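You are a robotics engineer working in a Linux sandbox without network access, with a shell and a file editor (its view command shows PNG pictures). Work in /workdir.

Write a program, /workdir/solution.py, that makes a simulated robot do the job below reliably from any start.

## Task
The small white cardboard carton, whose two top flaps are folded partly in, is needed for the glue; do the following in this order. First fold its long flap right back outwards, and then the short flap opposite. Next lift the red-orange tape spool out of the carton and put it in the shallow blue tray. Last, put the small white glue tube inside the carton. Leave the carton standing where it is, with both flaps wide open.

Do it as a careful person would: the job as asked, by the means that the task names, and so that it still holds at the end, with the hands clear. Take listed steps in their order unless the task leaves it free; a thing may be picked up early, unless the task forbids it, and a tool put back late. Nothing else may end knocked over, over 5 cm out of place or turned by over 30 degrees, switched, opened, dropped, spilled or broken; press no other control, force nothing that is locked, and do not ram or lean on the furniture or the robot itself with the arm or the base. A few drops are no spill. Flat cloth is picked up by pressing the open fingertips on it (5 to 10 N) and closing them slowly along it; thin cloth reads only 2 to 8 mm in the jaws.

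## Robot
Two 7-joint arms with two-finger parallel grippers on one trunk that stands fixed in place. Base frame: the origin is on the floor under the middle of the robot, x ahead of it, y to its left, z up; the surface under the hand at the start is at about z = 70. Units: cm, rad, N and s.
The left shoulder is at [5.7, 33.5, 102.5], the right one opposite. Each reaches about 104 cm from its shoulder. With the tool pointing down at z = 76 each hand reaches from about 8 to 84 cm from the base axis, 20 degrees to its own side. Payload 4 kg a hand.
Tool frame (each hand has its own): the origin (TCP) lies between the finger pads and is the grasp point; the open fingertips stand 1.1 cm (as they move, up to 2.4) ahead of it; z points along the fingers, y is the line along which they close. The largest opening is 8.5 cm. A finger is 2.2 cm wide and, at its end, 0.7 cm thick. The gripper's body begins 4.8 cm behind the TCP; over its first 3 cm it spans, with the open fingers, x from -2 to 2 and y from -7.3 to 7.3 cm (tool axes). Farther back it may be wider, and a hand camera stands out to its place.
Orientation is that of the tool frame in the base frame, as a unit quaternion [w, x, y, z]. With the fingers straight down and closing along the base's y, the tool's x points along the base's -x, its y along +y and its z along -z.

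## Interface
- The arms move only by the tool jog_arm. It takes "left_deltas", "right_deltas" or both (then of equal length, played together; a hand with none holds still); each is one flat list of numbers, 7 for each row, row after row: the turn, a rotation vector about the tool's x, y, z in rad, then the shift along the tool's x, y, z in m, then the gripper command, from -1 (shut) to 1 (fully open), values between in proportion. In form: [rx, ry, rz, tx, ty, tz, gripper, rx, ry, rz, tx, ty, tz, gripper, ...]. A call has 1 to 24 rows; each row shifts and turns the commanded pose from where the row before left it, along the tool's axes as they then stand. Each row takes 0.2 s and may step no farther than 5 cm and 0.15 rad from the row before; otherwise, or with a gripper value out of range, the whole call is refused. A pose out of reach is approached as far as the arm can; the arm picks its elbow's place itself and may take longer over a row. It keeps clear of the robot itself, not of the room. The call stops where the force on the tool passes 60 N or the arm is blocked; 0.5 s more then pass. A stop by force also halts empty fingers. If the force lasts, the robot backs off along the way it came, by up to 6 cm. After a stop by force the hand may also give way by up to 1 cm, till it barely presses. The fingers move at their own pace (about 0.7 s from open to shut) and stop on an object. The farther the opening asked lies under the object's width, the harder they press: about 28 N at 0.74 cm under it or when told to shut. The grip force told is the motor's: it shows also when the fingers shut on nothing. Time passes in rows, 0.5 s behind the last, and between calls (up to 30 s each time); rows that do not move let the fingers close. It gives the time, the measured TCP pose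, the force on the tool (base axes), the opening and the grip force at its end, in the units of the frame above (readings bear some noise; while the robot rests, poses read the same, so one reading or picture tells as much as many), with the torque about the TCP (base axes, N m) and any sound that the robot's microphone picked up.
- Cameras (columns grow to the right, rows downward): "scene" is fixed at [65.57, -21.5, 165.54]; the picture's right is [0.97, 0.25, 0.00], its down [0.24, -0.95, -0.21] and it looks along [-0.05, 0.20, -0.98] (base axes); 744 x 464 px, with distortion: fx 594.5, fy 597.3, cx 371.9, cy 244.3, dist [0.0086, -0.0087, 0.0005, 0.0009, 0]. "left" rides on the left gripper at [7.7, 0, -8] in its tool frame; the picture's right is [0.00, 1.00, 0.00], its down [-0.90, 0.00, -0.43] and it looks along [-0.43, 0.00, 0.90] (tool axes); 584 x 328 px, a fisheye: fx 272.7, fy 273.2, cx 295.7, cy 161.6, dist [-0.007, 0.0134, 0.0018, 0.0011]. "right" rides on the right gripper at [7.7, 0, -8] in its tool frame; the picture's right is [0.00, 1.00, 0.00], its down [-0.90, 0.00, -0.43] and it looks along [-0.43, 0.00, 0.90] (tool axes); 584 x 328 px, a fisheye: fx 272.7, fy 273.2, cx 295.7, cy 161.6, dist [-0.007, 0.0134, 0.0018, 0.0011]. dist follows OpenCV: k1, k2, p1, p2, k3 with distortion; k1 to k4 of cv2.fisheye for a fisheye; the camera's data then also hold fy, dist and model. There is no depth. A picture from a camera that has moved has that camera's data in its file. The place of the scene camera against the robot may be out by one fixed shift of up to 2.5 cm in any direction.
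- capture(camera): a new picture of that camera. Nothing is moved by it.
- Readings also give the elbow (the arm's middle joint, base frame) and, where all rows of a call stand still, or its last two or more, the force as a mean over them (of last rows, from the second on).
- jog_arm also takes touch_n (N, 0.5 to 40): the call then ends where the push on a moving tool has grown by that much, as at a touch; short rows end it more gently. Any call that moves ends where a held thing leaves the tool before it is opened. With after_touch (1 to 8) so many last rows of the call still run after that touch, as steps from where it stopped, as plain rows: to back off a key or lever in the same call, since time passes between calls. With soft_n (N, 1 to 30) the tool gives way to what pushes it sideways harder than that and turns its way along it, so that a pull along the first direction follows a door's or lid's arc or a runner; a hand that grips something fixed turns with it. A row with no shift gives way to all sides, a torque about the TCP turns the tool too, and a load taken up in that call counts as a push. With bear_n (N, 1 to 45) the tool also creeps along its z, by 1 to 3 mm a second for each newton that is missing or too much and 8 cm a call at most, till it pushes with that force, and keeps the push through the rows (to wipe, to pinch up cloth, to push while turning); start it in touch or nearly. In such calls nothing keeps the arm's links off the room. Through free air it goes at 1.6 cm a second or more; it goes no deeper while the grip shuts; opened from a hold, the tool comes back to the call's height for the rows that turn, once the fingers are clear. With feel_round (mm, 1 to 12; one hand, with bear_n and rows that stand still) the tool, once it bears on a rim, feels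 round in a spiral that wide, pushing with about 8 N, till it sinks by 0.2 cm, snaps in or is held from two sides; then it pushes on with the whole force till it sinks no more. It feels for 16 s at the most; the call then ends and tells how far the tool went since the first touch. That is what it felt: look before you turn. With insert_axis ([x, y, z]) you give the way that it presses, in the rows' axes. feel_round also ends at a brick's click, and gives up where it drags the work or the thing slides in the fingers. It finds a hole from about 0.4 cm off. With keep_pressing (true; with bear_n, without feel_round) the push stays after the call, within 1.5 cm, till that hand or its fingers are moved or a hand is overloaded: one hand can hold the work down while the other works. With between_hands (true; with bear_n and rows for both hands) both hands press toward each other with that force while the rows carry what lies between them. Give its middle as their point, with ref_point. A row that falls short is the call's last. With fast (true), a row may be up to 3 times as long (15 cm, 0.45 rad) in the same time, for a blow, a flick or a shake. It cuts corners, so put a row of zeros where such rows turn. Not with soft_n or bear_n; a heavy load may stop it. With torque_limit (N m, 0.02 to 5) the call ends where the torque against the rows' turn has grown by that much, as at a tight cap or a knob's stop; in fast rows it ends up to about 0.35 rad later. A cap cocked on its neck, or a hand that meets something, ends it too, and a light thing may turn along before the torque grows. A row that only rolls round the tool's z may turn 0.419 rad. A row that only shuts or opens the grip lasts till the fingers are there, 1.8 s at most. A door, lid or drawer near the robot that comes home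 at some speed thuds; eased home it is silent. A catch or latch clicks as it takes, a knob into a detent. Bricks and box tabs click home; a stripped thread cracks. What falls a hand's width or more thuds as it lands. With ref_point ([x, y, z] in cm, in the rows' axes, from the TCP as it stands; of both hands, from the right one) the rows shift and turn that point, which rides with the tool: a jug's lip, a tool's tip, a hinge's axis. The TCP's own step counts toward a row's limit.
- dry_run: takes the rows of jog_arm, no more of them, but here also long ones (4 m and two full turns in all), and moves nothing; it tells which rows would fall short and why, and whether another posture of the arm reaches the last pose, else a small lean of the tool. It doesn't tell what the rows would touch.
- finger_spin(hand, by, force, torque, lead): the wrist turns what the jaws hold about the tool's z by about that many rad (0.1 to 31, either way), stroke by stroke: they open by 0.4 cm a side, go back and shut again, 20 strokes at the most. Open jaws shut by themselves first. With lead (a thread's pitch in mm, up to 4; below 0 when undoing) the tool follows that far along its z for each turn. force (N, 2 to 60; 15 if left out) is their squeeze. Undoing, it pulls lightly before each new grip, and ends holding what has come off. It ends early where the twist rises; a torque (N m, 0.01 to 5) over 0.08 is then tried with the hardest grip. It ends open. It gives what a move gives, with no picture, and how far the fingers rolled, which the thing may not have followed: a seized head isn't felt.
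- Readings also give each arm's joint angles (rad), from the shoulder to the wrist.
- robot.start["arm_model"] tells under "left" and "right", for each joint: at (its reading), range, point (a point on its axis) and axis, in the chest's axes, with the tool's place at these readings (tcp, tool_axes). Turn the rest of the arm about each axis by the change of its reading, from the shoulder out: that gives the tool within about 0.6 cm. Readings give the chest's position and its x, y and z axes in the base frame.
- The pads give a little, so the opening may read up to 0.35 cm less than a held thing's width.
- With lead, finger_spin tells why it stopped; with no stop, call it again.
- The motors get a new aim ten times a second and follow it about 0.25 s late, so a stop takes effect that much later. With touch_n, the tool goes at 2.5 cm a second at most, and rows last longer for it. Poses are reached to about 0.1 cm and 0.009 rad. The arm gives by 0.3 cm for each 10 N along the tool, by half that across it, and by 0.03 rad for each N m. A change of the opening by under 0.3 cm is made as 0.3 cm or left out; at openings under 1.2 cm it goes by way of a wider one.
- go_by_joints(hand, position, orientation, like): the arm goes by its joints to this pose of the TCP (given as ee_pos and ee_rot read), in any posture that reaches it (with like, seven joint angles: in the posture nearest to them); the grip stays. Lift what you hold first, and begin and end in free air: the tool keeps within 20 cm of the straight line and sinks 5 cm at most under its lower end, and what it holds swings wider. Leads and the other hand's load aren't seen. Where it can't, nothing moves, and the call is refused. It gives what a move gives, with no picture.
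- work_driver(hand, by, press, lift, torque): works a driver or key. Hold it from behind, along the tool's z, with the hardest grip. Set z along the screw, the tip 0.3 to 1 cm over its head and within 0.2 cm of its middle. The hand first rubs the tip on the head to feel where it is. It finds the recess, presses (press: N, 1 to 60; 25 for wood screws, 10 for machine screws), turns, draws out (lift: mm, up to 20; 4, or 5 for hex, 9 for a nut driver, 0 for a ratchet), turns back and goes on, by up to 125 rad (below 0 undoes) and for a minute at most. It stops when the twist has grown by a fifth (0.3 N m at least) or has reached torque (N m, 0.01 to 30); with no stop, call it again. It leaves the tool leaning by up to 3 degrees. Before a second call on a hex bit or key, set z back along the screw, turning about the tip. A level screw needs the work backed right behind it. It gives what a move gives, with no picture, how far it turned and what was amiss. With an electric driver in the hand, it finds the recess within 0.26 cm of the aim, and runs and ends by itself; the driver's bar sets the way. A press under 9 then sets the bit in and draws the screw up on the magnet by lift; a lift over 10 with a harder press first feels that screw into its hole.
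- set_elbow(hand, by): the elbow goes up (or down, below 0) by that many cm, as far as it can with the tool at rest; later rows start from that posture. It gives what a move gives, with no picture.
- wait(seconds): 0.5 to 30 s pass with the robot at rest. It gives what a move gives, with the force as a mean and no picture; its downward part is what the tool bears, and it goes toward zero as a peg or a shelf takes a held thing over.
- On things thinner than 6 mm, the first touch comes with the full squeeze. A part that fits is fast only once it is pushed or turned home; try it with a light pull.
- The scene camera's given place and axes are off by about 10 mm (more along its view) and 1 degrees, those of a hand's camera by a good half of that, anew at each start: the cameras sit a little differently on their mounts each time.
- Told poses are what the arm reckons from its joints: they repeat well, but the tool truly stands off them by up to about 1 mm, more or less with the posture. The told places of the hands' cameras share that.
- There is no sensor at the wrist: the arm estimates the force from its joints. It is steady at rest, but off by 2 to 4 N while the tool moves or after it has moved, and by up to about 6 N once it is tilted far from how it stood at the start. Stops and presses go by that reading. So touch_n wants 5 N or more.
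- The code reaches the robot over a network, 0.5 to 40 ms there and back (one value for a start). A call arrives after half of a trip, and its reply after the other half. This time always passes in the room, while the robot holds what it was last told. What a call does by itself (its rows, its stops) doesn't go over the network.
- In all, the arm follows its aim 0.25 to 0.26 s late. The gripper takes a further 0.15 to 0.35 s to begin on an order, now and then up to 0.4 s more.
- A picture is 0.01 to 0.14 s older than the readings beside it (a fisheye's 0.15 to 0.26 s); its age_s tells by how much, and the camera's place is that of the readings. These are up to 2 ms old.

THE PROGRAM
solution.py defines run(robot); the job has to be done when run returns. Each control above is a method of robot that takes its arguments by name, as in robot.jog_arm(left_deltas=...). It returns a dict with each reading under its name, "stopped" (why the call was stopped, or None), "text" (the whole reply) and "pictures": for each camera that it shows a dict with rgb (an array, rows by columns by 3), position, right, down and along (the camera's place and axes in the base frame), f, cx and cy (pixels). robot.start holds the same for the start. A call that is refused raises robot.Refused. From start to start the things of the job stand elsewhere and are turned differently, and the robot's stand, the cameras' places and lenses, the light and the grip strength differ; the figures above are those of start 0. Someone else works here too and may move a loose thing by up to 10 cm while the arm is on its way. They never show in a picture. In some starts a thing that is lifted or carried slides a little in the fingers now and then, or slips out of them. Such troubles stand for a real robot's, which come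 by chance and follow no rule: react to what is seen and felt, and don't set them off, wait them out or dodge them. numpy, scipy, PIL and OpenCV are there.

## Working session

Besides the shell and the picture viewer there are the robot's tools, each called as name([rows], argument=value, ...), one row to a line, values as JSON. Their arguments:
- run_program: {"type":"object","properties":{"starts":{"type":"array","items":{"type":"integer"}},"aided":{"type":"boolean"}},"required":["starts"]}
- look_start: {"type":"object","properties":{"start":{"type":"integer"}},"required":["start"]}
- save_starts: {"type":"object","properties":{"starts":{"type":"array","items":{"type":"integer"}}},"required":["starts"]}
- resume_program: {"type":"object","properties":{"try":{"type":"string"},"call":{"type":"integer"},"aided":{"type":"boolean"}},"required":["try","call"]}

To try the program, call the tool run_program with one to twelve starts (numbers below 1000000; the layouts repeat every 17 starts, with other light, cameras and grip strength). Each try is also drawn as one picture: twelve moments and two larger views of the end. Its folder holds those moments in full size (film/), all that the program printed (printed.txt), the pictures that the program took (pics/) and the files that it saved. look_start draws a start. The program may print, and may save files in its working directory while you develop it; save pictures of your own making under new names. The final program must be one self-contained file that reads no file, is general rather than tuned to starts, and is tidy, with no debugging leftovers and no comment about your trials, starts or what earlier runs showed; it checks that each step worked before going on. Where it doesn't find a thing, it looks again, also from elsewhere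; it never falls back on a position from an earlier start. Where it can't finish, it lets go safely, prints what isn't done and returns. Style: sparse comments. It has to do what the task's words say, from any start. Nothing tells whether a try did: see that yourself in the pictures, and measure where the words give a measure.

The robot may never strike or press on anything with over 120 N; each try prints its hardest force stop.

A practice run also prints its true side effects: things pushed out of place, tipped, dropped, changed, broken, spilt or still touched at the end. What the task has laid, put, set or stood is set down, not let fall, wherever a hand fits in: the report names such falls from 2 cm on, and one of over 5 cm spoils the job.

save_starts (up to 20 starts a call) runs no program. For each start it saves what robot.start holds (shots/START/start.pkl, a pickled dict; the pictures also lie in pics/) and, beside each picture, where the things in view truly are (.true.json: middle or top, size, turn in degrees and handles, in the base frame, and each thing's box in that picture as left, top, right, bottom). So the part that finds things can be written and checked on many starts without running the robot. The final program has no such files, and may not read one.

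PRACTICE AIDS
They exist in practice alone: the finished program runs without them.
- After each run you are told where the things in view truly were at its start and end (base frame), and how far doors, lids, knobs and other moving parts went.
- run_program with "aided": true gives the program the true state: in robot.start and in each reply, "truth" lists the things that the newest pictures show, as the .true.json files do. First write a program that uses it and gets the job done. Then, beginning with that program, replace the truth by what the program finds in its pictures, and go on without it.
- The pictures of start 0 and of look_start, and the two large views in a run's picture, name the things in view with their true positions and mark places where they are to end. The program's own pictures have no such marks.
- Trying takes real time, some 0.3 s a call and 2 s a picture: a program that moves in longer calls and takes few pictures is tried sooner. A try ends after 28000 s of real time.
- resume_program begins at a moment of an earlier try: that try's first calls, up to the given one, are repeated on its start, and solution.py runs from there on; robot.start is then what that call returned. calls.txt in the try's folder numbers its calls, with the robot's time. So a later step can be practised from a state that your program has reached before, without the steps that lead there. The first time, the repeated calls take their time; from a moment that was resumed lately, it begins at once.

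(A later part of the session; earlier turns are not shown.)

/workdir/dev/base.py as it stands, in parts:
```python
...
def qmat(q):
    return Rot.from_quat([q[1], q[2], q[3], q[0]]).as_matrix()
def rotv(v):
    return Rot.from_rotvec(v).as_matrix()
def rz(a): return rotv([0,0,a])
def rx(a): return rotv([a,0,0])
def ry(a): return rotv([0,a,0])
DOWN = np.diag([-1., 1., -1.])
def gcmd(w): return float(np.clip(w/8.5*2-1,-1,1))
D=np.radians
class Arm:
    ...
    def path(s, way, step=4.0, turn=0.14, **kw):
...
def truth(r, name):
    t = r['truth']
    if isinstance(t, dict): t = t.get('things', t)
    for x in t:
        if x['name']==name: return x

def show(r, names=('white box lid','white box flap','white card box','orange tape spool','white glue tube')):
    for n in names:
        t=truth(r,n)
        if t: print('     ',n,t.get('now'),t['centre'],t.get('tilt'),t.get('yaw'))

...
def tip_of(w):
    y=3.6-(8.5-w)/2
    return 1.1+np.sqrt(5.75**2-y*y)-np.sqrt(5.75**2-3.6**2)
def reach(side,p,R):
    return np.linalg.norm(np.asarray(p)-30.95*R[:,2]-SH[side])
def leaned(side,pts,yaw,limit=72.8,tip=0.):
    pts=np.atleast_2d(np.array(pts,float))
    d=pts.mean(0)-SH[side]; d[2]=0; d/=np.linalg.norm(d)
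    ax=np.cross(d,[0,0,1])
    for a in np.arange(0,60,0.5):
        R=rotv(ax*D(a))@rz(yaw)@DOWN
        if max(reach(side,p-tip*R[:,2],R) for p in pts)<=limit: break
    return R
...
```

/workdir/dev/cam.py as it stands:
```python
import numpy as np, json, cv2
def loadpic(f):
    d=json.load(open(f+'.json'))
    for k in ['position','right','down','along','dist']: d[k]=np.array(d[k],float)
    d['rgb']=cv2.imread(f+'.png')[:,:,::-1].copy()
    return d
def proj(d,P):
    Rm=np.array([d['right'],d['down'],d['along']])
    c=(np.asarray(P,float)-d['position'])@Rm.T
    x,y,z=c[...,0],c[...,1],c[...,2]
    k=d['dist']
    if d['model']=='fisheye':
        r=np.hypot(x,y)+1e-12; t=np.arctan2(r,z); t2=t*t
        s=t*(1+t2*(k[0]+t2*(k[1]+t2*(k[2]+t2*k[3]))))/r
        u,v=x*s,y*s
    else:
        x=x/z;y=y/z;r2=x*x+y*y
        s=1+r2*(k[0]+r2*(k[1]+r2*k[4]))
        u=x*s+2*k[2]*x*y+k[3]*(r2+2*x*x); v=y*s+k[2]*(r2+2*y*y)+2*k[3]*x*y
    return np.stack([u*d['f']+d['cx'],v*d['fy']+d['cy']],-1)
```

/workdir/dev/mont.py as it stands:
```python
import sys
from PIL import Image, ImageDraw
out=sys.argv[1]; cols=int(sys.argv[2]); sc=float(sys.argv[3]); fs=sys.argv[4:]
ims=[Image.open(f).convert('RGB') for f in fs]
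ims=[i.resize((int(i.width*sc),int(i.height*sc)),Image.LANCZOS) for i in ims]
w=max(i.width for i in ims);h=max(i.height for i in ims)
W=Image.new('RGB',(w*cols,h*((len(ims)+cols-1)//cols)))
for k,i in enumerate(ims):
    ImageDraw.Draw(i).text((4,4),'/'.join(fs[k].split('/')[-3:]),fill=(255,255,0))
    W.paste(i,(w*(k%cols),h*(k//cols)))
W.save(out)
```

```bash
cd /workdir; python3 - <<'E'
import sys;sys.path.insert(0,'dev')
from base import *
np.set_printoptions(precision=3,suppress=True,linewidth=200)
for s in range(17):
    st=pickle.load(open(f'shots/{s}/start.pkl','rb'))
    for h in ['left','right']:
        d=st['pictures'][h];R=qmat(st[h+'_ee_rot']);p=np.array(st[h+'_ee_pos'])
        print(s,h,R.T@(d['position']-p),R.T@d['along'],d['f'],d['cx'],d['cy'],d['dist'],d['rgb'].shape,d['model'],st[h+'_joint angles'][6])
E
python3 dev/mont.py v/a.png 3 0.9 $(for s in 1 2 4 5 6 7 8 10 12 13 15 16; do echo shots/$s/pics/000_left.png; done)
```

```text
0 left [ 7.64 -0.02 -7.86] [-0.43   0.     0.903] 272.7 295.7 161.6 [-0.007  0.013  0.002  0.001] (328, 584, 3) fisheye 2.398
0 right [ 7.664  0.116 -8.075] [-0.429 -0.001  0.903] 272.7 295.7 161.6 [-0.007  0.013  0.002  0.001] (328, 584, 3) fisheye 2.487
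1 left [ 7.624 -0.03  -7.875] [-0.431  0.     0.902] 272.7 295.7 161.6 [-0.007  0.013  0.002  0.001] (328, 584, 3) fisheye 2.7
1 right [ 7.64   0.064 -8.05 ] [-0.431  0.001  0.902] 272.7 295.7 161.6 [-0.007  0.013  0.002  0.001] (328, 584, 3) fisheye 2.503
2 left [ 7.63  0.01 -7.94] [-0.43   0.     0.903] 272.7 295.7 161.6 [-0.007  0.013  0.002  0.001] (328, 584, 3) fisheye 2.461
2 right [ 7.76   0.044 -8.06 ] [-0.43   0.     0.903] 272.7 295.7 161.6 [-0.007  0.013  0.002  0.001] (328, 584, 3) fisheye 2.524
3 left [ 7.67   0.016 -7.95 ] [-0.43   0.     0.903] 272.7 295.7 161.6 [-0.007  0.013  0.002  0.001] (328, 584, 3) fisheye 2.623
3 right [ 7.756  0.06  -8.045] [-0.431  0.     0.902] 272.7 295.7 161.6 [-0.007  0.013  0.002  0.001] (328, 584, 3) fisheye 2.478
4 left [ 7.68 -0.05 -7.92] [-0.429 -0.001  0.903] 272.7 295.7 161.6 [-0.007  0.013  0.002  0.001] (328, 584, 3) fisheye 2.499
4 right [ 7.56   0.014 -8.05 ] [-0.429  0.     0.903] 272.7 295.7 161.6 [-0.007  0.013  0.002  0.001] (328, 584, 3) fisheye 2.519
5 left [ 7.694  0.03  -7.915] [-0.43  -0.002  0.903] 272.7 295.7 161.6 [-0.007  0.013  0.002  0.001] (328, 584, 3) fisheye 2.463
5 right [ 7.788 -0.03  -8.031] [-0.431 -0.003  0.902] 272.7 295.7 161.6 [-0.007  0.013  0.002  0.001] (328, 584, 3) fisheye 2.478
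6 left [ 7.74  0.04 -7.95] [-0.432 -0.     0.902] 272.7 295.7 161.6 [-0.007  0.013  0.002  0.001] (328, 584, 3) fisheye 2.569
6 right [ 7.764 -0.07  -8.036] [-0.43   0.     0.903] 272.7 295.7 161.6 [-0.007  0.013  0.002  0.001] (328, 584, 3) fisheye 2.618
7 left [ 7.69  0.04 -7.91] [-0.431  0.002  0.903] 272.7 295.7 161.6 [-0.007  0.013  0.002  0.001] (328, 584, 3) fisheye 2.508
7 right [ 7.794  0.04  -8.046] [-0.431  0.002  0.902] 272.7 295.7 161.6 [-0.007  0.013  0.002  0.001] (328, 584, 3) fisheye 2.45
8 left [ 7.63  0.02 -7.94] [-0.429 -0.     0.903] 272.7 295.7 161.6 [-0.007  0.013  0.002  0.001] (328, 584, 3) fisheye 2.477
8 right [ 7.73  0.11 -8.02] [-0.43  -0.001  0.903] 272.7 295.7 161.6 [-0.007  0.013  0.002  0.001] (328, 584, 3) fisheye 2.543
9 left [ 7.74  0.06 -7.93] [-0.429  0.001  0.903] 272.7 295.7 161.6 [-0.007  0.013  0.002  0.001] (328, 584, 3) fisheye 2.639
9 right [ 7.77 -0.09 -8.04] [-0.429  0.002  0.903] 272.7 295.7 161.6 [-0.007  0.013  0.002  0.001] (328, 584, 3) fisheye 2.594
10 left [ 7.74 -0.02 -7.93] [-0.43   0.002  0.903] 272.7 295.7 161.6 [-0.007  0.013  0.002  0.001] (328, 584, 3) fisheye 2.571
10 right [ 7.67 -0.09 -8.06] [-0.43   0.001  0.903] 272.7 295.7 161.6 [-0.007  0.013  0.002  0.001] (328, 584, 3) fisheye 2.564
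11 left [ 7.75 -0.01 -7.92] [-0.431 -0.001  0.902] 272.7 295.7 161.6 [-0.007  0.013  0.002  0.001] (328, 584, 3) fisheye 2.697
11 right [ 7.72 -0.09 -8.08] [-0.431  0.001  0.903] 272.7 295.7 161.6 [-0.007  0.013  0.002  0.001] (328, 584, 3) fisheye 2.553
12 left [ 7.72 -0.02 -7.95] [-0.43   0.001  0.903] 272.7 295.7 161.6 [-0.007  0.013  0.002  0.001] (328, 584, 3) fisheye 2.519
12 right [ 7.7   -0.095 -8.   ] [-0.431  0.001  0.902] 272.7 295.7 161.6 [-0.007  0.013  0.002  0.001] (328, 584, 3) fisheye 2.611
13 left [ 7.73   0.025 -7.94 ] [-0.43  -0.001  0.903] 272.7 295.7 161.6 [-0.007  0.013  0.002  0.001] (328, 584, 3) fisheye 2.635
13 right [ 7.764 -0.069 -8.066] [-0.429 -0.002  0.903] 272.7 295.7 161.6 [-0.007  0.013  0.002  0.001] (328, 584, 3) fisheye 2.546
14 left [ 7.73  -0.015 -7.94 ] [-0.43   0.002  0.903] 272.7 295.7 161.6 [-0.007  0.013  0.002  0.001] (328, 584, 3) fisheye 2.595
14 right [ 7.7   -0.063 -8.02 ] [-0.43   0.001  0.903] 272.7 295.7 161.6 [-0.007  0.013  0.002  0.001] (328, 584, 3) fisheye 2.548
15 left [ 7.67  0.03 -7.93] [-0.429  0.001  0.903] 272.7 295.7 161.6 [-0.007  0.013  0.002  0.001] (328, 584, 3) fisheye 2.578
15 right [ 7.754  0.08  -8.046] [-0.429  0.     0.903] 272.7 295.7 161.6 [-0.007  0.013  0.002  0.001] (328, 584, 3) fisheye -2.545
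16 left [ 7.62  0.   -7.8 ] [-0.431 -0.     0.902] 272.7 295.7 161.6 [-0.007  0.013  0.002  0.001] (328, 584, 3) fisheye 2.442
16 right [ 7.614  0.099 -8.085] [-0.43   0.001  0.903] 272.7 295.7 161.6 [-0.007  0.013  0.002  0.001] (328, 584, 3) fisheye 2.431
```

View /workdir/v/a.png

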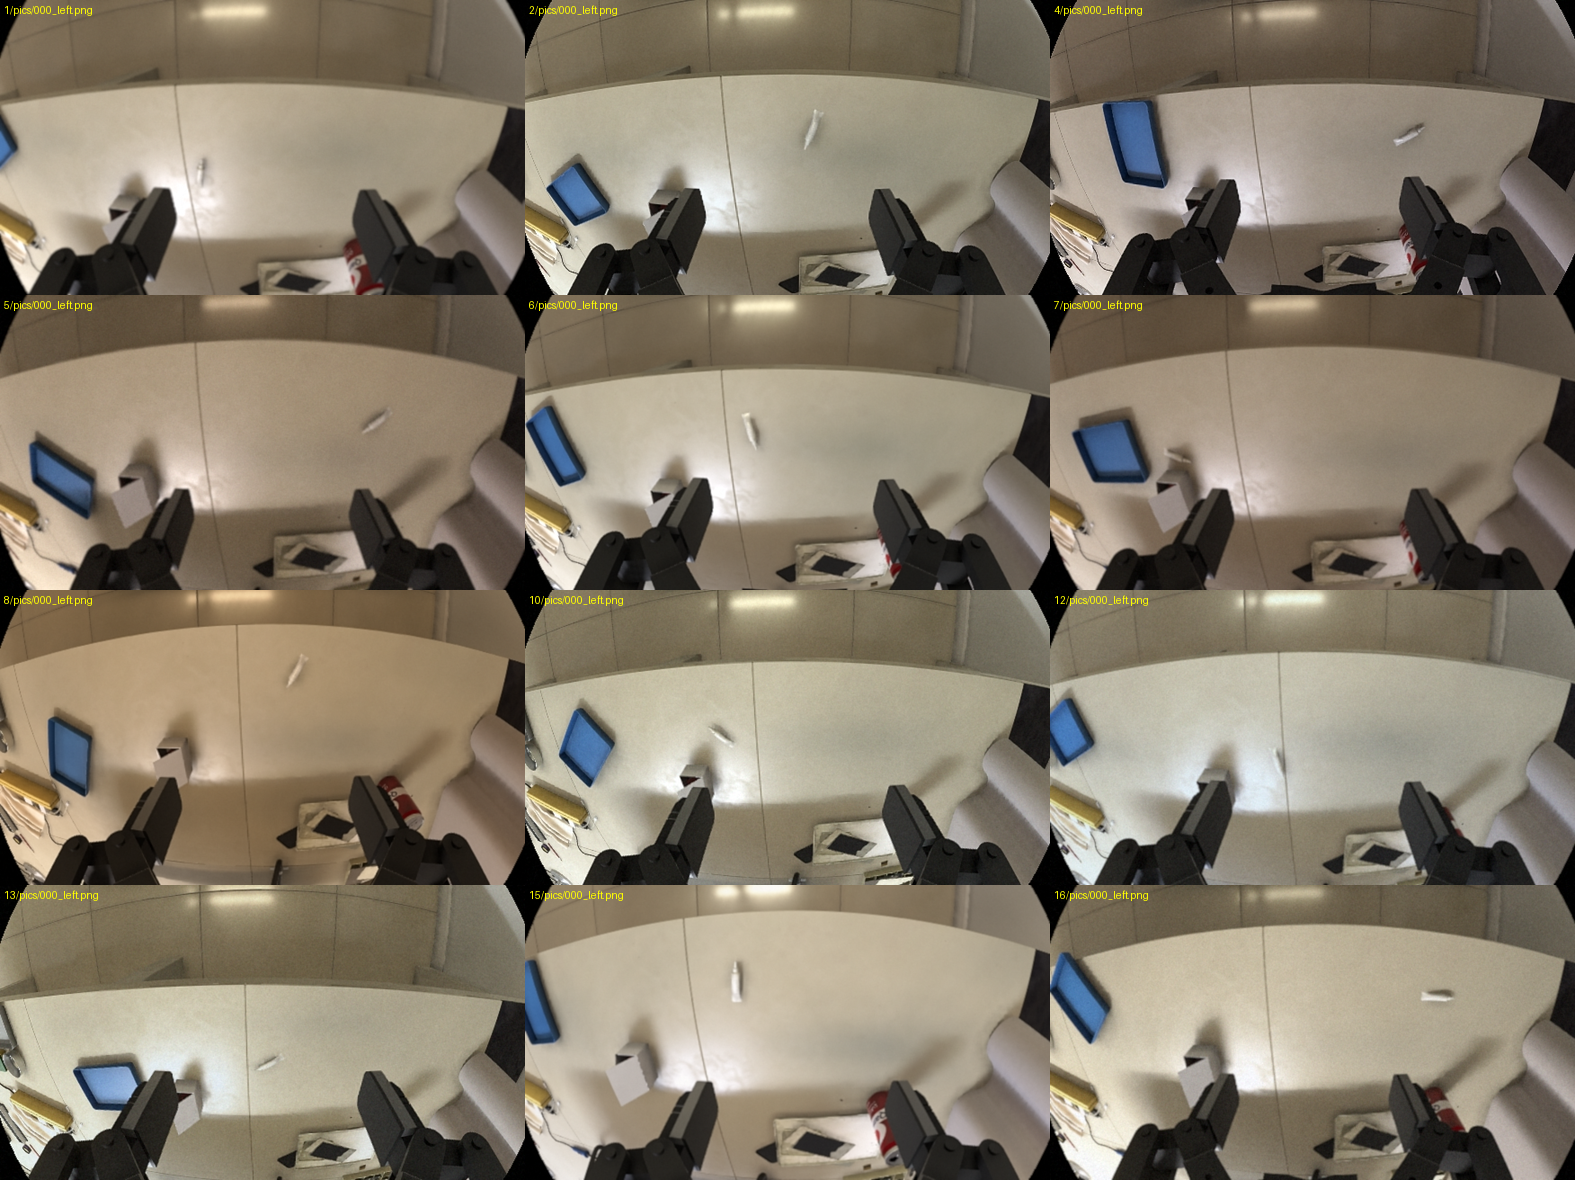

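```bash
cd /workdir; python3 - <<'E'
import sys;sys.path.insert(0,'dev')
from base import *
from cam import *
out=[]
for s,h in [(12,'left'),(16,'right')]:
    st=pickle.load(open(f'shots/{s}/start.pkl','rb'))
    d=st['pictures'][h];R=qmat(st[h+'_ee_rot']);p=np.array(st[h+'_ee_pos'])
    S=4
    im=cv2.resize((255*(d['rgb']/255.)**0.6).astype(np.uint8),None,fx=S,fy=S,interpolation=cv2.INTER_CUBIC)
    for sg in(1,-1):
        for (x0,y0,y1,z0,z1,col) in [(1.1,4.255,4.88,-2.65,1.1,(255,0,0)),(0.7,4.88,5.52,-2.8,.45,(0,255,0))]:
            V=np.array([[a,sg*b,c] for a in(-x0,x0) for b in (y0,y1) for c in (z0,z1)])
            for i in range(8):
                for j in range(i):
                    if bin(i^j).count('1')==1:
                        uv=proj(d,p+np.linspace(V[i],V[j],8)@R.T)
                        cv2.polylines(im,[np.round((uv+.5)*S-.5).astype(np.int32)],False,col,1)
    out.append(np.hstack([im[180*S:,50*S:230*S],im[180*S:,360*S:540*S]]))
cv2.imwrite('v/a.png',np.vstack(out)[:,:,::-1])
E
```

```text
(no output)
```

View /workdir/v/a.png

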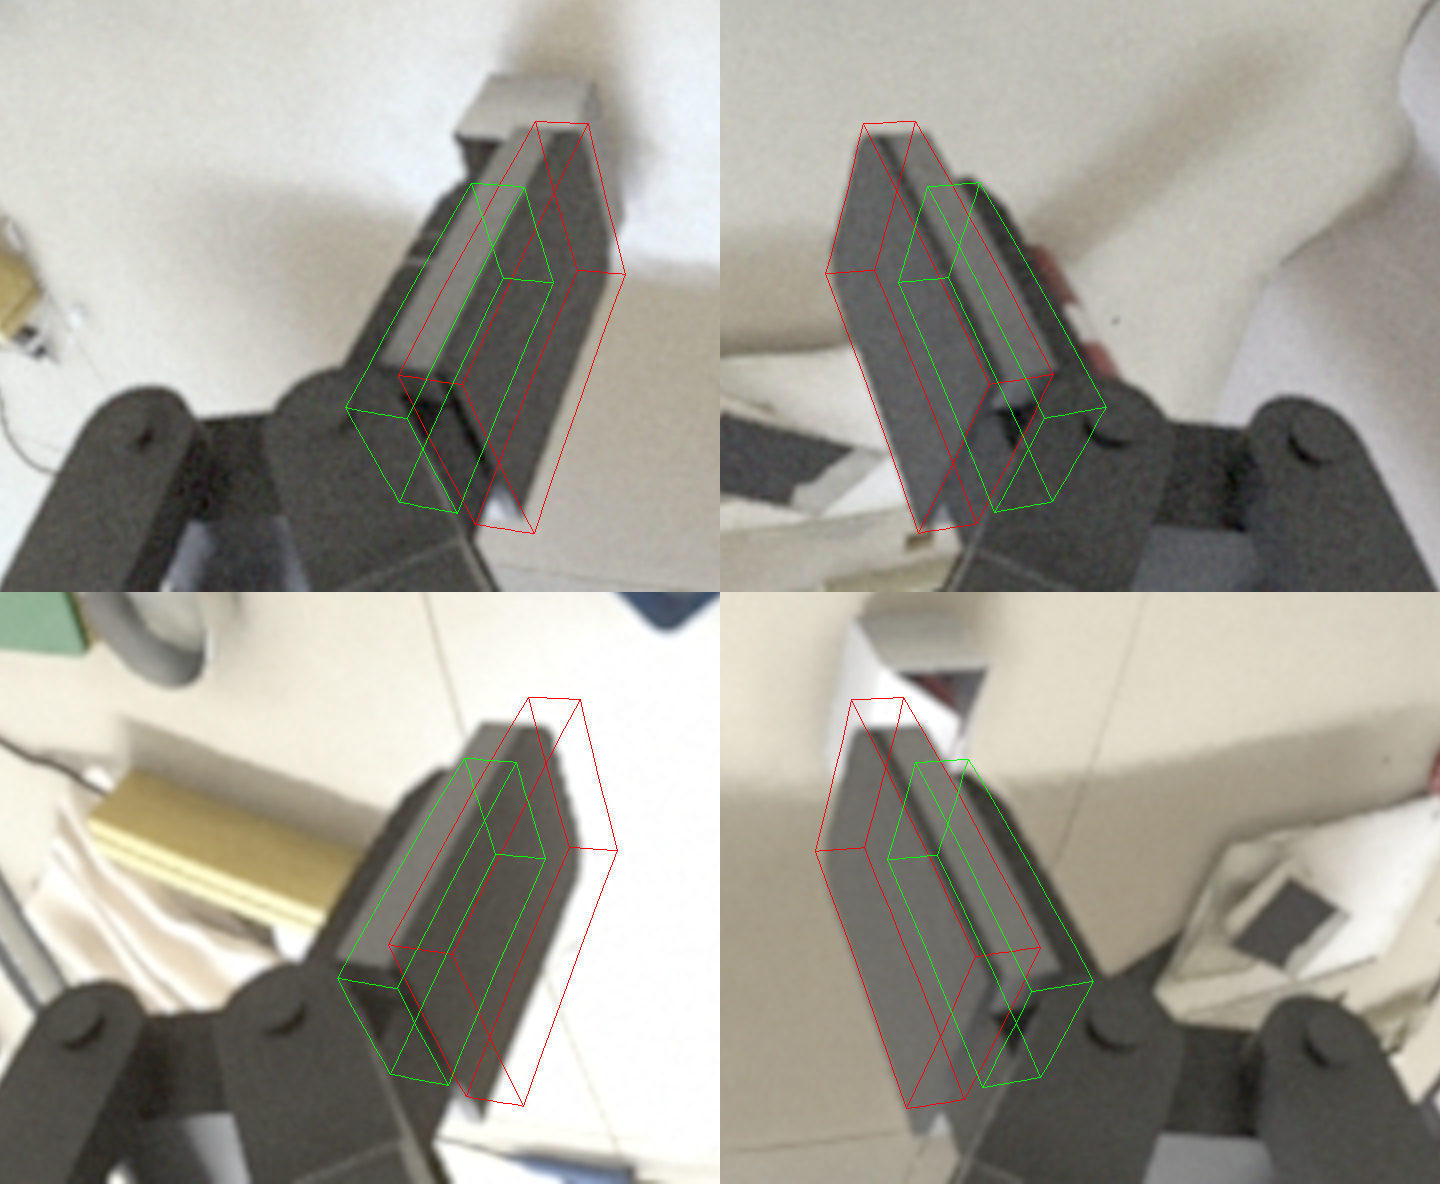

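```bash
cd /workdir; cat > dev/motion.py <<'E'
SHOULDER = {'left': np.array([6., 33., 102.5]), 'right': np.array([6., -33., 102.5])}
UP = np.array([0., 0., 1.])
def wrap(a): return (a + np.pi) % (2 * np.pi) - np.pi
def split(R):
    axis = np.cross(-UP, R[:, 2])
    s = np.linalg.norm(axis)
    lean = axis / s * np.arctan2(s, -R[2, 2]) if s > 1e-9 else np.zeros(3)
    F = rotv(-lean) @ R @ DOWN
    return np.arctan2(F[1, 0], F[0, 0]), lean
def tool(yaw, lean=(0, 0, 0)):
    return rotv(lean) @ rz(yaw) @ DOWN

class Hand:
    def __init__(s, robot, side):
        s.robot, s.side = robot, side
        s.read(robot.start)
        s.aim_p, s.aim_R = s.p, s.R
        s.opening = min(s.width, 8.5)
    def read(s, r):
        s.reply = r
        s.p = np.array(r[s.side + '_ee_pos'], float)
        s.R = qmat(r[s.side + '_ee_rot'])
        s.width = r[s.side + '_grip_width']
        s.joints = r[s.side + '_joint angles']
    def follow(s, poses, opening=None, **kw):
        if opening is not None: s.opening = opening
        g = gcmd(s.opening)
        for i in range(0, len(poses), 24):
            part = poses[i:i + 24]
            p, R, rows = s.aim_p, s.aim_R, []
            for q, Q in part:
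                rows += [*Rot.from_matrix(R.T @ Q).as_rotvec(), *(R.T @ (q - p) / 100), g]
                p, R = q, Q
            s.read(s.robot.jog_arm(**{s.side + '_deltas': [float(v) for v in rows]}, **kw))
            off = np.linalg.norm(s.p - p); tw = Rot.from_matrix(s.R.T @ R).magnitude()
            if s.reply['stopped'] or off > 0.3 or tw > 0.03:
                print('SHORT', s.side, np.round(p,2), s.p, round(tw,3), s.reply['stopped'], s.reply['text'][:300] if not s.reply['stopped'] else '')
                s.aim_p, s.aim_R = s.p, s.R
                return False
            s.aim_p, s.aim_R = p, R
        return True
    def line(s, p0, R0, p, R, step, turn=None):
        (y0, l0), (y1, l1) = split(R0), split(R)
        turn = wrap(y1 - y0) if turn is None else turn
        n = int(max(1, np.ceil(max(np.linalg.norm(p - p0) / step, (abs(turn) + np.linalg.norm(l1 - l0)) / 0.14))))
        return [(p0 + (p - p0) * t, tool(y0 + turn * t, l0 + (l1 - l0) * t)) for t in np.arange(1, n + 1) / n]
    def go(s, p, R=None, opening=None, step=4., far=False, **kw):
        R = s.aim_R if R is None else R
        p = np.array(p, float)
        turn = None
        if far:
            q7 = s.joints[6] * (1 if s.side == 'right' else -1)
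            now = (q7 + np.pi) % (2 * np.pi)
            d = p - 31 * R[:, 2] - SHOULDER[s.side]
            then = (split(R)[0] - np.arctan2(d[1], d[0])) % (2 * np.pi)
            turn = wrap(split(R)[0] - split(s.aim_R)[0])
            turn += 2 * np.pi * np.round((then - now - turn) / (2 * np.pi))
        return s.follow(s.line(s.aim_p, s.aim_R, p, R, step, turn), opening, **kw)
    def look(s):
        s.read(s.robot.wait(seconds=0.5))
        r = s.robot.capture(camera=s.side)
        s.truth = r
        return r['pictures'][s.side]
    def grip(s, w):
        s.follow([(s.aim_p, s.aim_R)], w)

def fold(A,c,sgn,L,R,end=4,depth=1.2):
    h=c+[0,2.5*sgn,4.2]; out=np.array([0,sgn,0.]); up=np.array([0,0,1.])
    T=tip_of(0)
    corners=np.array([[x,y,T] for x in(-1.1,1.1) for y in(-.62,.62)])@R.T
    way=[]
    for a in [138,*np.linspace(125,end,18)]:
        a0=min(a,125)
        u=out*np.cos(D(a0))+up*np.sin(D(a0)); n=out*np.sin(D(a0))-up*np.cos(D(a0))
        z=R[:,2]; zz=np.array([0,z[1],z[2]]); zz/=np.linalg.norm(zz)
        lead=corners[np.argmax(corners@n)] if zz@n>0 else corners[np.argmax(corners@out)]
        if zz@n<0: q=h+L*u+depth*zz
        else: q=h+(L-depth)*u
        if a>125: q=q-out*0.6
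        p=q-lead; p[0]=c[0]-T*z[0]
        way.append((p,R))
    A.go(way[0][0]+[0,0,3.5],R,0,far=True)
    A.go(way[0][0],step=2)
    A.follow(way[1:])
    A.go(A.aim_p+[0,0,5])
E
cat > dev/e5.py <<'E'
np.set_printoptions(precision=3,suppress=True)
def run(robot):
    c = np.array(truth(robot.start,'white card box')['centre']); c[2]=70
    A = Hand(robot,'right')
    def info():
        d=A.look(); print('cam',A.R.T@(d['position']-A.p),'err',A.p-A.aim_p,'q',A.joints,'reach',round(reach('right',A.p,A.R),1)); show(A.truth,['white box lid','white box flap','white card box','orange tape spool'])
    info()
    R=leaned('right',[c+[0,8,10],c+[0,0,14]],D(-90),tip=2.4,limit=72.5); print(np.degrees(split(R)[1]))
    A.go(c+[-6,-3,20],R,0,far=True); info()
    fold(A,c,1,6.3,R); info()
    fold(A,c,-1,4.1,R,depth=1.0); info()
    R=ry(D(-5))@rx(D(28))@rz(D(-90))@DOWN
    print(R)
    z=R[:,2]
    def at(dy,h,w): return c+[0,dy,h]-z*tip_of(w)
    A.go(at(0.8,6,3.8),R,3.8); info()
    A.go(at(0.8,3.6,3.8),step=.4,touch_n=5); info()
    A.grip(4.65); print(A.width)
    A.go(at(0.8,1.6,4.65),step=.3,touch_n=5); info()
    A.grip(3.6); print(A.width)
    A.go(A.aim_p+[0,0,5],step=.5); info()
E
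cat dev/base.py dev/motion.py dev/e5.py > solution.py
```

```text
(no output)
```

run_program(starts=[13], aided=true)

```text
start 13: the program ran to its end; ended at 37 s after 31 calls; force stops 0; side effects: none; picture: runs/006_start13/film.png
truly, at the start (base frame, cm): white box lid middle [78.0, 5.7, 76.8], turned to 125.0 degrees (shut 175.0, open 0.0); white box flap middle [78.0, 3.6, 75.9], turned to -125.0 degrees (shut -170.0, open 0.0); orange tape spool middle [78.0, 5.0, 71.4], turned -90.0 degrees; board tray top [77.5, -15.7, 70.2], turned 97.0 degrees; white glue tube middle [69.5, 22.2, 70.5], turned -62.0 degrees; white card box middle [78.0, 5.0, 72.1], turned 0.0 degrees; blue board tray middle [77.5, -15.7, 71.2], turned 97.0 degrees
truly, at the end (base frame, cm): white box lid middle [77.9, 10.6, 74.3], turned to 2.7 degrees (shut 175.0, open 0.0); white box flap middle [77.9, 0.4, 74.2], turned to -2.5 degrees (shut -170.0, open 0.0); orange tape spool middle [78.4, 5.0, 71.4], turned -90.0 degrees; board tray top [77.5, -15.7, 70.2], turned 97.0 degrees; white glue tube middle [69.5, 22.2, 70.5], turned -62.0 degrees; white card box middle [77.9, 4.9, 72.1], turned 0.0 degrees; blue board tray middle [77.5, -15.7, 71.2], turned 97.0 degrees; foil tape strip middle [108.5, -2.1, 95.2], turned -106.0 degrees; charging board middle [110.7, -0.2, 95.4], turned -106.0 degrees; stripped phone frame middle [109.0, -6.2, 95.3], turned -106.0 degrees; foil tape tail middle [110.4, -2.7, 95.2], turned to -0.2 degrees (shut 0.0, open 100.0); black phone back cover middle [100.9, 31.7, 70.2], turned -52.0 degrees; small ivory phone shell middle [97.9, 35.1, 70.9], turned -95.0 degrees; foil tape tail middle [112.0, -3.1,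 95.2], turned to 0.2 degrees (shut 0.0, open 100.0); curved tweezers arm middle [113.1, 2.5, 95.6], turned to -0.0 degrees (shut 0.0, open 4.0); white backlight panel middle [96.7, 37.6, 71.3], turned -128.0 degrees
truly, parts that move: white box lid turns from 175 (shut) to 0 (open) degrees: 125 at the start, 2.7 to 125 on the way, 2.7 at the end; white box flap turns from -170 (shut) to 0 (open) degrees: -125 at the start, -125 to -2.5 on the way, -2.5 at the end; foil tape tail turns from 0 (shut) to 100 (open) degrees: -0.2 at the start, -0.2 to -0.2 on the way, -0.2 at the end; foil tape tail turns from 0 (shut) to 100 (open) degrees: 0.2 at the start, 0.2 to 0.2 on the way, 0.2 at the end; curved tweezers arm turns from 0 (shut) to 4 (open) degrees: -0 at the start, -0 to -0 on the way, -0 at the end; pliers handle turns from 0 (shut) to 38 (open) degrees: 0 at the start, 0 to 0 on the way, 0 at the end
reach 64.1
      white box lid 125.0 [78.0, 5.7, 76.8] None None
      white box flap -125.0 [78.0, 3.6, 75.9] None None
      white card box None [78.0, 5.0, 72.1] 0 0.0
      orange tape spool None [78.0, 5.0, 71.4] 0 -90.0
cam [ 7.62  -0.044 -8.119] err [-0.082 -0.013 -0.057] q [0.539, 1.342, -0.333, 0.311, 0.377, 1.089, 0.918] reach 72.6
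      white box lid 3.6 [78.0, 10.6, 74.3] None None
      white box flap -125.0 [78.0, 3.6, 75.9] None None
      white card box None [78.0, 5.0, 72.1] 0 0.0
      orange tape spool None [78.0, 5.0, 71.4] 0 -90.0
cam [ 7.64  -0.076 -8.092] err [-0.002  0.067 -0.068] q [0.286, 1.107, -0.358, 0.888, 0.375, 0.775, 0.97] reach 66.4
      white box lid 3.5 [78.0, 10.6, 74.3] None None
      white box flap -2.8 [78.0, 0.5, 74.2] None None
      white card box None [78.0, 5.0, 72.1] 0 0.0
      orange tape spool None [78.0, 5.0, 71.4] 0 -90.0
[[-0.041  0.996  0.077]
 [ 0.883  0.     0.469]
 [ 0.468  0.087 -0.88 ]]
cam [ 7.648 -0.053 -8.077] err [ 0.022  0.016 -0.001] q [0.304, 1.513, -0.606, 0.086, 0.166, 1.326, 1.3] reach 73.4
      white box lid 3.5 [78.0, 10.6, 74.3] None None
      white box flap -2.8 [78.0, 0.5, 74.2] None None
      white card box None [78.0, 5.0, 72.1] 0 0.0
      orange tape spool None [78.0, 5.0, 71.4] 0 -90.0
cam [ 7.643 -0.054 -8.068] err [-0.008 -0.024 -0.011] q [0.295, 1.532, -0.604, 0.122, 0.162, 1.276, 1.311] reach 73.3
      white box lid 3.5 [78.0, 10.6, 74.3] None None
      white box flap -2.8 [78.0, 0.5, 74.2] None None
      white card box None [78.0, 5.0, 72.1] 0 0.0
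      orange tape spool None [78.0, 5.0, 71.4] 0 -90.0
4.68
SHORT right [77.84  4.81 73.46] [77.89  4.8  75.07] 0.005 stopped in row 5 (right hand): the force on the tool changed by as much as was asked; the commanded pose now lies on the row's line, as far along as the tool got 
cam [ 7.612 -0.031 -8.088] err [-0.07 -0.06  0.13] q [0.281, 1.518, -0.602, 0.18, 0.161, 1.234, 1.311] reach 73.2
      white box lid 3.0 [77.9, 10.6, 74.8] None None
      white box flap -2.6 [77.8, 0.4, 74.7] None None
      white card box None [77.8, 4.9, 72.6] 0 0.0
      orange tape spool None [77.9, 4.9, 71.9] 0 -90.0
3.64
cam [ 7.655 -0.042 -8.094] err [ 0.   -0.08  0.13] q [0.305, 1.489, -0.6, 0.072, 0.161, 1.358, 1.292] reach 73.4
      white box lid 2.7 [77.9, 10.6, 74.3] None None
      white box flap -2.5 [77.9, 0.4, 74.2] None None
      white card box None [77.9, 4.9, 72.1] 0 0.0
      orange tape spool None [78.4, 5.0, 71.4] 0 -90.0
```

```bash
cd /workdir; d=$(ls -d runs/* | tail -1); echo $d; cat $d/printed.txt | cut -c1-420
```

```text
runs/006_start13
cam [ 7.754 -0.069 -8.076] err [0.   0.01 0.  ] q [-0.346, 0.494, -0.941, 1.419, 0.396, 1.426, 2.546] reach 55.6
      white box lid 125.0 [78.0, 5.7, 76.8] None None
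      white box flap -125.0 [78.0, 3.6, 75.9] None None
      white card box None [78.0, 5.0, 72.1] 0 0.0
      orange tape spool None [78.0, 5.0, 71.4] 0 -90.0
[ 12.093 -20.731   0.   ]
cam [ 7.652 -0.028 -8.087] err [-0.03  0.03 -0.01] q [0.323, 0.922, -0.375, 1.023, 0.393, 0.836, 0.871] reach 64.1
      white box lid 125.0 [78.0, 5.7, 76.8] None None
      white box flap -125.0 [78.0, 3.6, 75.9] None None
      white card box None [78.0, 5.0, 72.1] 0 0.0
      orange tape spool None [78.0, 5.0, 71.4] 0 -90.0
cam [ 7.62  -0.044 -8.119] err [-0.082 -0.013 -0.057] q [0.539, 1.342, -0.333, 0.311, 0.377, 1.089, 0.918] reach 72.6
      white box lid 3.6 [78.0, 10.6, 74.3] None None
      white box flap -125.0 [78.0, 3.6, 75.9] None None
      white card box None [78.0, 5.0, 72.1] 0 0.0
      orange tape spool None [78.0, 5.0, 71.4] 0 -90.0
cam [ 7.64  -0.076 -8.092] err [-0.002  0.067 -0.068] q [0.286, 1.107, -0.358, 0.888, 0.375, 0.775, 0.97] reach 66.4
      white box lid 3.5 [78.0, 10.6, 74.3] None None
      white box flap -2.8 [78.0, 0.5, 74.2] None None
      white card box None [78.0, 5.0, 72.1] 0 0.0
      orange tape spool None [78.0, 5.0, 71.4] 0 -90.0
[[-0.041  0.996  0.077]
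 [ 0.883  0.     0.469]
 [ 0.468  0.087 -0.88 ]]
cam [ 7.648 -0.053 -8.077] err [ 0.022  0.016 -0.001] q [0.304, 1.513, -0.606, 0.086, 0.166, 1.326, 1.3] reach 73.4
      white box lid 3.5 [78.0, 10.6, 74.3] None None
      white box flap -2.8 [78.0, 0.5, 74.2] None None
      white card box None [78.0, 5.0, 72.1] 0 0.0
      orange tape spool None [78.0, 5.0, 71.4] 0 -90.0
cam [ 7.643 -0.054 -8.068] err [-0.008 -0.024 -0.011] q [0.295, 1.532, -0.604, 0.122, 0.162, 1.276, 1.311] reach 73.3
      white box lid 3.5 [78.0, 10.6, 74.3] None None
      white box flap -2.8 [78.0, 0.5, 74.2] None None
      white card box None [78.0, 5.0, 72.1] 0 0.0
      orange tape spool None [78.0, 5.0, 71.4] 0 -90.0
4.68
SHORT right [77.84  4.81 73.46] [77.89  4.8  75.07] 0.005 stopped in row 5 (right hand): the force on the tool changed by as much as was asked; the commanded pose now lies on the row's line, as far along as the tool got 
cam [ 7.612 -0.031 -8.088] err [-0.07 -0.06  0.13] q [0.281, 1.518, -0.602, 0.18, 0.161, 1.234, 1.311] reach 73.2
      white box lid 3.0 [77.9, 10.6, 74.8] None None
      white box flap -2.6 [77.8, 0.4, 74.7] None None
      white card box None [77.8, 4.9, 72.6] 0 0.0
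      orange tape spool None [77.9, 4.9, 71.9] 0 -90.0
3.64
cam [ 7.655 -0.042 -8.094] err [ 0.   -0.08  0.13] q [0.305, 1.489, -0.6, 0.072, 0.161, 1.358, 1.292] reach 73.4
      white box lid 2.7 [77.9, 10.6, 74.3] None None
      white box flap -2.5 [77.9, 0.4, 74.2] None None
      white card box None [77.9, 4.9, 72.1] 0 0.0
      orange tape spool None [78.4, 5.0, 71.4] 0 -90.0
```

```bash
cd /workdir; cat > dev/e6.py <<'E'
np.set_printoptions(precision=3,suppress=True)
def run(robot):
    c = np.array([68,-5,70.])
    A = Hand(robot,'right')
    R=tool(D(-90)); z=R[:,2]
    def at(h,w,dx=0): return c+[dx,0,h]-z*tip_of(w)
    def sh(): 
        A.read(robot.wait(seconds=.5));print('w',A.width,A.reply['right_grip_force'],A.p, A.reply['right_wrist_force'])
    def tr(): show(robot.capture(camera='right'),['white card box','orange tape spool'])
    A.go(at(6,3.8),R,3.8)
    for w in [4.6,4.7,4.8,5.1]:
        A.go(at(2.95,4.7),step=.5,touch_n=5)
        A.grip(w); sh()
        A.go(at(4.0,4.7),step=.3); tr()
        A.go(at(2.95,4.7),step=.3,touch_n=5)
        A.grip(3.8); sh()
    A.grip(4.55);sh()
    A.go(at(1.2,4.55),step=.3,touch_n=5); A.grip(3.6); sh()
    A.go(at(7,4.55),step=1); A.go(at(7,4.55,-12)); A.go(at(1.15,4.55,-12),step=1); A.grip(6.5)
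    for a in [0,9,18,27,36,45]:
        A.go(A.aim_p,tool(D(-90+a)))
        A.grip(3.9); sh(); tr(); A.grip(6.5)
    A.go(at(6,4.5,-12),R)
    for w in [0,4.5,8.5]:
        A.go(at(1.0,w,-12)+[0,-9,4],R,w)
        A.go(at(0.6,w,-12)+[0,-9,0],R,w);sh()
        A.go(at(-1,w,-12)+[0,-9,0],R,w,step=0.1,touch_n=5);sh();print('tip',w,A.p[2]-70,tip_of(w))
        A.go(A.aim_p+[0,0,2])
E
cat dev/base.py dev/motion.py dev/e6.py > solution.py
```

```text
(no output)
```

resume_program(try="004_start9", call=24, aided=true)

```text
start 9: the program ran to its end; ended at 128 s after 91 calls; force stops 0; side effects: none; picture: runs/007_start9/film.png
truly, at the start (base frame, cm): white box lid middle [68.0, -4.3, 76.8], turned to 125.0 degrees (shut 175.0, open 0.0); white box flap middle [68.0, -6.4, 75.9], turned to -125.0 degrees (shut -170.0, open 0.0); orange tape spool middle [68.0, -5.0, 71.4], turned -90.0 degrees; board tray top [52.5, -31.1, 70.2], turned 122.0 degrees; white glue tube middle [49.8, 25.6, 70.5], turned -15.0 degrees; white card box middle [68.0, -5.0, 72.1], turned 0.0 degrees; blue board tray middle [52.5, -31.1, 71.2], turned 122.0 degrees; empty red can middle [76.6, 40.4, 76.8], turned -132.0 degrees
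truly, at the end (base frame, cm): white box lid middle [68.0, 0.5, 74.1], turned to 0.0 degrees (shut 175.0, open 0.0); white box flap middle [68.1, -9.6, 74.1], turned to 0.0 degrees (shut -170.0, open 0.0); orange tape spool middle [56.1, -5.1, 71.3], turned -90.0 degrees; board tray top [52.5, -31.1, 70.2], turned 122.0 degrees; white glue tube middle [49.8, 25.6, 70.5], turned -15.0 degrees; white card box middle [68.0, -5.1, 72.1], turned 0.0 degrees; blue board tray middle [52.5, -31.1, 71.2], turned 122.0 degrees; empty red can middle [76.6, 40.4, 76.8], turned -132.0 degrees; narrow charger lead tip middle [79.3, -49.3, 70.3], turned 179.0 degrees; wide charger lead tip middle [85.9, -46.8, 70.3], turned 135.0 degrees
truly, parts that move: white box lid turns from 175 (shut) to 0 (open) degrees: 125 at the start, 0 to 125 on the way, 0 at the end; white box flap turns from -170 (shut) to 0 (open) degrees: -125 at the start, -125 to -0 on the way, 0 at the end
rd box None [68.1, -5.1, 73.1] 0 0.0
      orange tape spool None [68.0, -5.1, 72.5] 0 -90.0
w 3.75 0.1 [68.01 -4.97 75.09] [-0.9, -0.4, 0.7]
w 5.15 0.1 [68.02 -4.98 75.07] [-1.1, 0.0, -0.3]
      white card box None [68.1, -5.1, 73.1] 0 0.0
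      orange tape spool None [67.9, -5.1, 72.5] 0 -89.0
w 3.84 0.0 [68.02 -5.   75.06] [-1.6, 0.1, 0.5]
w 4.51 0.0 [68.02 -5.01 75.06] [-1.5, 0.0, 0.5]
w 4.23 19.0 [68.01 -4.99 73.34] [-1.4, 0.7, 0.7]
w 4.23 18.7 [56.07 -5.   73.31] [-0.8, 0.2, 0.4]
      white card box None [68.0, -5.1, 72.1] 0 0.0
      orange tape spool None [56.1, -5.1, 71.3] 0 -90.0
w 4.4 19.1 [56.06 -4.97 73.35] [-2.0, 0.1, 0.3]
      white card box None [68.0, -5.1, 72.1] 0 0.0
      orange tape spool None [56.1, -5.1, 71.3] 0 -90.0
w 4.48 18.8 [55.97 -5.04 73.34] [-1.8, 0.6, -1.2]
      white card box None [68.0, -5.1, 72.1] 0 0.0
      orange tape spool None [56.0, -5.1, 71.3] 0 -90.0
w 4.4 18.7 [56.   -4.96 73.36] [-1.4, 0.1, 0.9]
      white card box None [68.0, -5.1, 72.1] 0 0.0
      orange tape spool None [56.1, -5.1, 71.3] 0 -90.0
w 4.23 19.0 [56.07 -4.98 73.36] [-0.8, 0.4, 2.1]
      white card box None [68.0, -5.1, 72.1] 0 0.0
      orange tape spool None [56.1, -5.1, 71.3] 0 -90.0
w 4.4 19.4 [56.05 -5.   73.29] [-1.7, 0.4, -0.1]
      white card box None [68.0, -5.1, 72.1] 0 0.0
      orange tape spool None [56.1, -5.1, 71.3] 0 -90.0
w 0.0 27.0 [ 56.   -13.99  73.03] [-1.5, 0.3, -0.7]
SHORT right [ 56.   -14.    71.33] [ 56.01 -14.03  72.37] 0.003 stopped in row 9 (right hand): the force on the tool changed by as much as was asked; the commanded pose now lies on the row's line, as far along as the tool got 
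w 0.0 26.8 [ 56.02 -14.02  72.37] [-1.4, 0.3, 0.5]
tip 0 2.3700000000000045 2.329561584875834
w 4.56 0.0 [ 56.   -13.96  72.73] [-1.4, 0.3, 0.2]
SHORT right [ 56.   -14.    71.14] [ 56.04 -13.95  72.16] 0.004 stopped in row 10 (right hand): the force on the tool changed by as much as was asked; the commanded pose now lies on the row's line, as far along as the tool got 
w 4.56 0.0 [ 56.05 -13.94  72.16] [-1.5, 0.1, 0.2]
tip 4.5 2.1599999999999966 2.1393256853623788
w 8.51 0.0 [ 55.97 -13.99  71.68] [-0.5, 0.3, -0.9]
SHORT right [ 56.  -14.   70.1] [ 56.   -14.04  71.07] 0.006 stopped in row 10 (right hand): the force on the tool changed by as much as was asked; the commanded pose now lies on the row's line, as far along as the tool got 
w 8.51 0.0 [ 56.   -14.03  71.07] [0.0, 0.4, 0.0]
tip 8.5 1.0699999999999932 1.1000000000000005
```

```bash
cd /workdir; d=$(ls -d runs/* | tail -1); echo $d; head -32 $d/printed.txt | cut -c1-120
```

```text
runs/007_start9
w 4.59 0.0 [68.03 -4.99 75.13] [-0.7, 0.1, 0.7]
      white card box None [68.0, -5.1, 72.1] 0 0.0
      orange tape spool None [68.0, -5.1, 71.4] 0 -90.0
w 3.81 0.0 [68.04 -4.99 75.11] [-0.6, 0.3, -0.8]
w 4.59 0.1 [68.04 -4.99 75.1 ] [-0.5, 0.2, -0.8]
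      white card box None [68.1, -5.1, 73.1] 0 0.0
      orange tape spool None [68.1, -5.1, 72.4] 0 -90.0
w 3.92 0.1 [68.02 -4.98 75.09] [-1.2, -1.0, -0.1]
w 4.76 0.0 [68.01 -4.98 75.08] [-1.2, -1.1, -0.2]
      white card box None [68.1, -5.1, 73.1] 0 0.0
      orange tape spool None [68.0, -5.1, 72.5] 0 -90.0
w 3.75 0.1 [68.01 -4.97 75.09] [-0.9, -0.4, 0.7]
w 5.15 0.1 [68.02 -4.98 75.07] [-1.1, 0.0, -0.3]
      white card box None [68.1, -5.1, 73.1] 0 0.0
      orange tape spool None [67.9, -5.1, 72.5] 0 -89.0
w 3.84 0.0 [68.02 -5.   75.06] [-1.6, 0.1, 0.5]
w 4.51 0.0 [68.02 -5.01 75.06] [-1.5, 0.0, 0.5]
w 4.23 19.0 [68.01 -4.99 73.34] [-1.4, 0.7, 0.7]
w 4.23 18.7 [56.07 -5.   73.31] [-0.8, 0.2, 0.4]
      white card box None [68.0, -5.1, 72.1] 0 0.0
      orange tape spool None [56.1, -5.1, 71.3] 0 -90.0
w 4.4 19.1 [56.06 -4.97 73.35] [-2.0, 0.1, 0.3]
      white card box None [68.0, -5.1, 72.1] 0 0.0
      orange tape spool None [56.1, -5.1, 71.3] 0 -90.0
w 4.48 18.8 [55.97 -5.04 73.34] [-1.8, 0.6, -1.2]
      white card box None [68.0, -5.1, 72.1] 0 0.0
      orange tape spool None [56.0, -5.1, 71.3] 0 -90.0
w 4.4 18.7 [56.   -4.96 73.36] [-1.4, 0.1, 0.9]
      white card box None [68.0, -5.1, 72.1] 0 0.0
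      orange tape spool None [56.1, -5.1, 71.3] 0 -90.0
w 4.23 19.0 [56.07 -4.98 73.36] [-0.8, 0.4, 2.1]
      white card box None [68.0, -5.1, 72.1] 0 0.0
```

```bash
cd /workdir; cat > dev/t3.py <<'E'
import sys;sys.path.insert(0,'dev')
from base import *
from cam import *
rows=[]
S=3.2
xx,yy=np.meshgrid(np.arange(92,42,-1/S),np.arange(52,-20,-1/S),indexing='ij')
for s in [0,1,8,12,13,14]:
    st=pickle.load(open(f'shots/{s}/start.pkl','rb'));o=[]
    for h in ['scene','left','right']:
        d=st['pictures'][h]
        uv=proj(d,np.stack([xx,yy,0*xx+70.6],-1)).astype(np.float32)
        im=cv2.remap(d['rgb'],uv[...,0],uv[...,1],cv2.INTER_LINEAR)
        L=np.log(cv2.GaussianBlur(im.astype(np.float32),(0,0),0.7)+4)
        ch=L[...,2]-L[...,0]; ch-=np.median(ch[im.sum(2)>150])
        o+= [im, np.repeat(np.clip(128+ch*400,0,255).astype(np.uint8)[...,None],3,2)]
    rows.append(np.hstack(o))
cv2.imwrite('v/a.png',np.vstack(rows)[:,:,::-1])
E
python3 dev/t3.py
```

```text
(no output)
```

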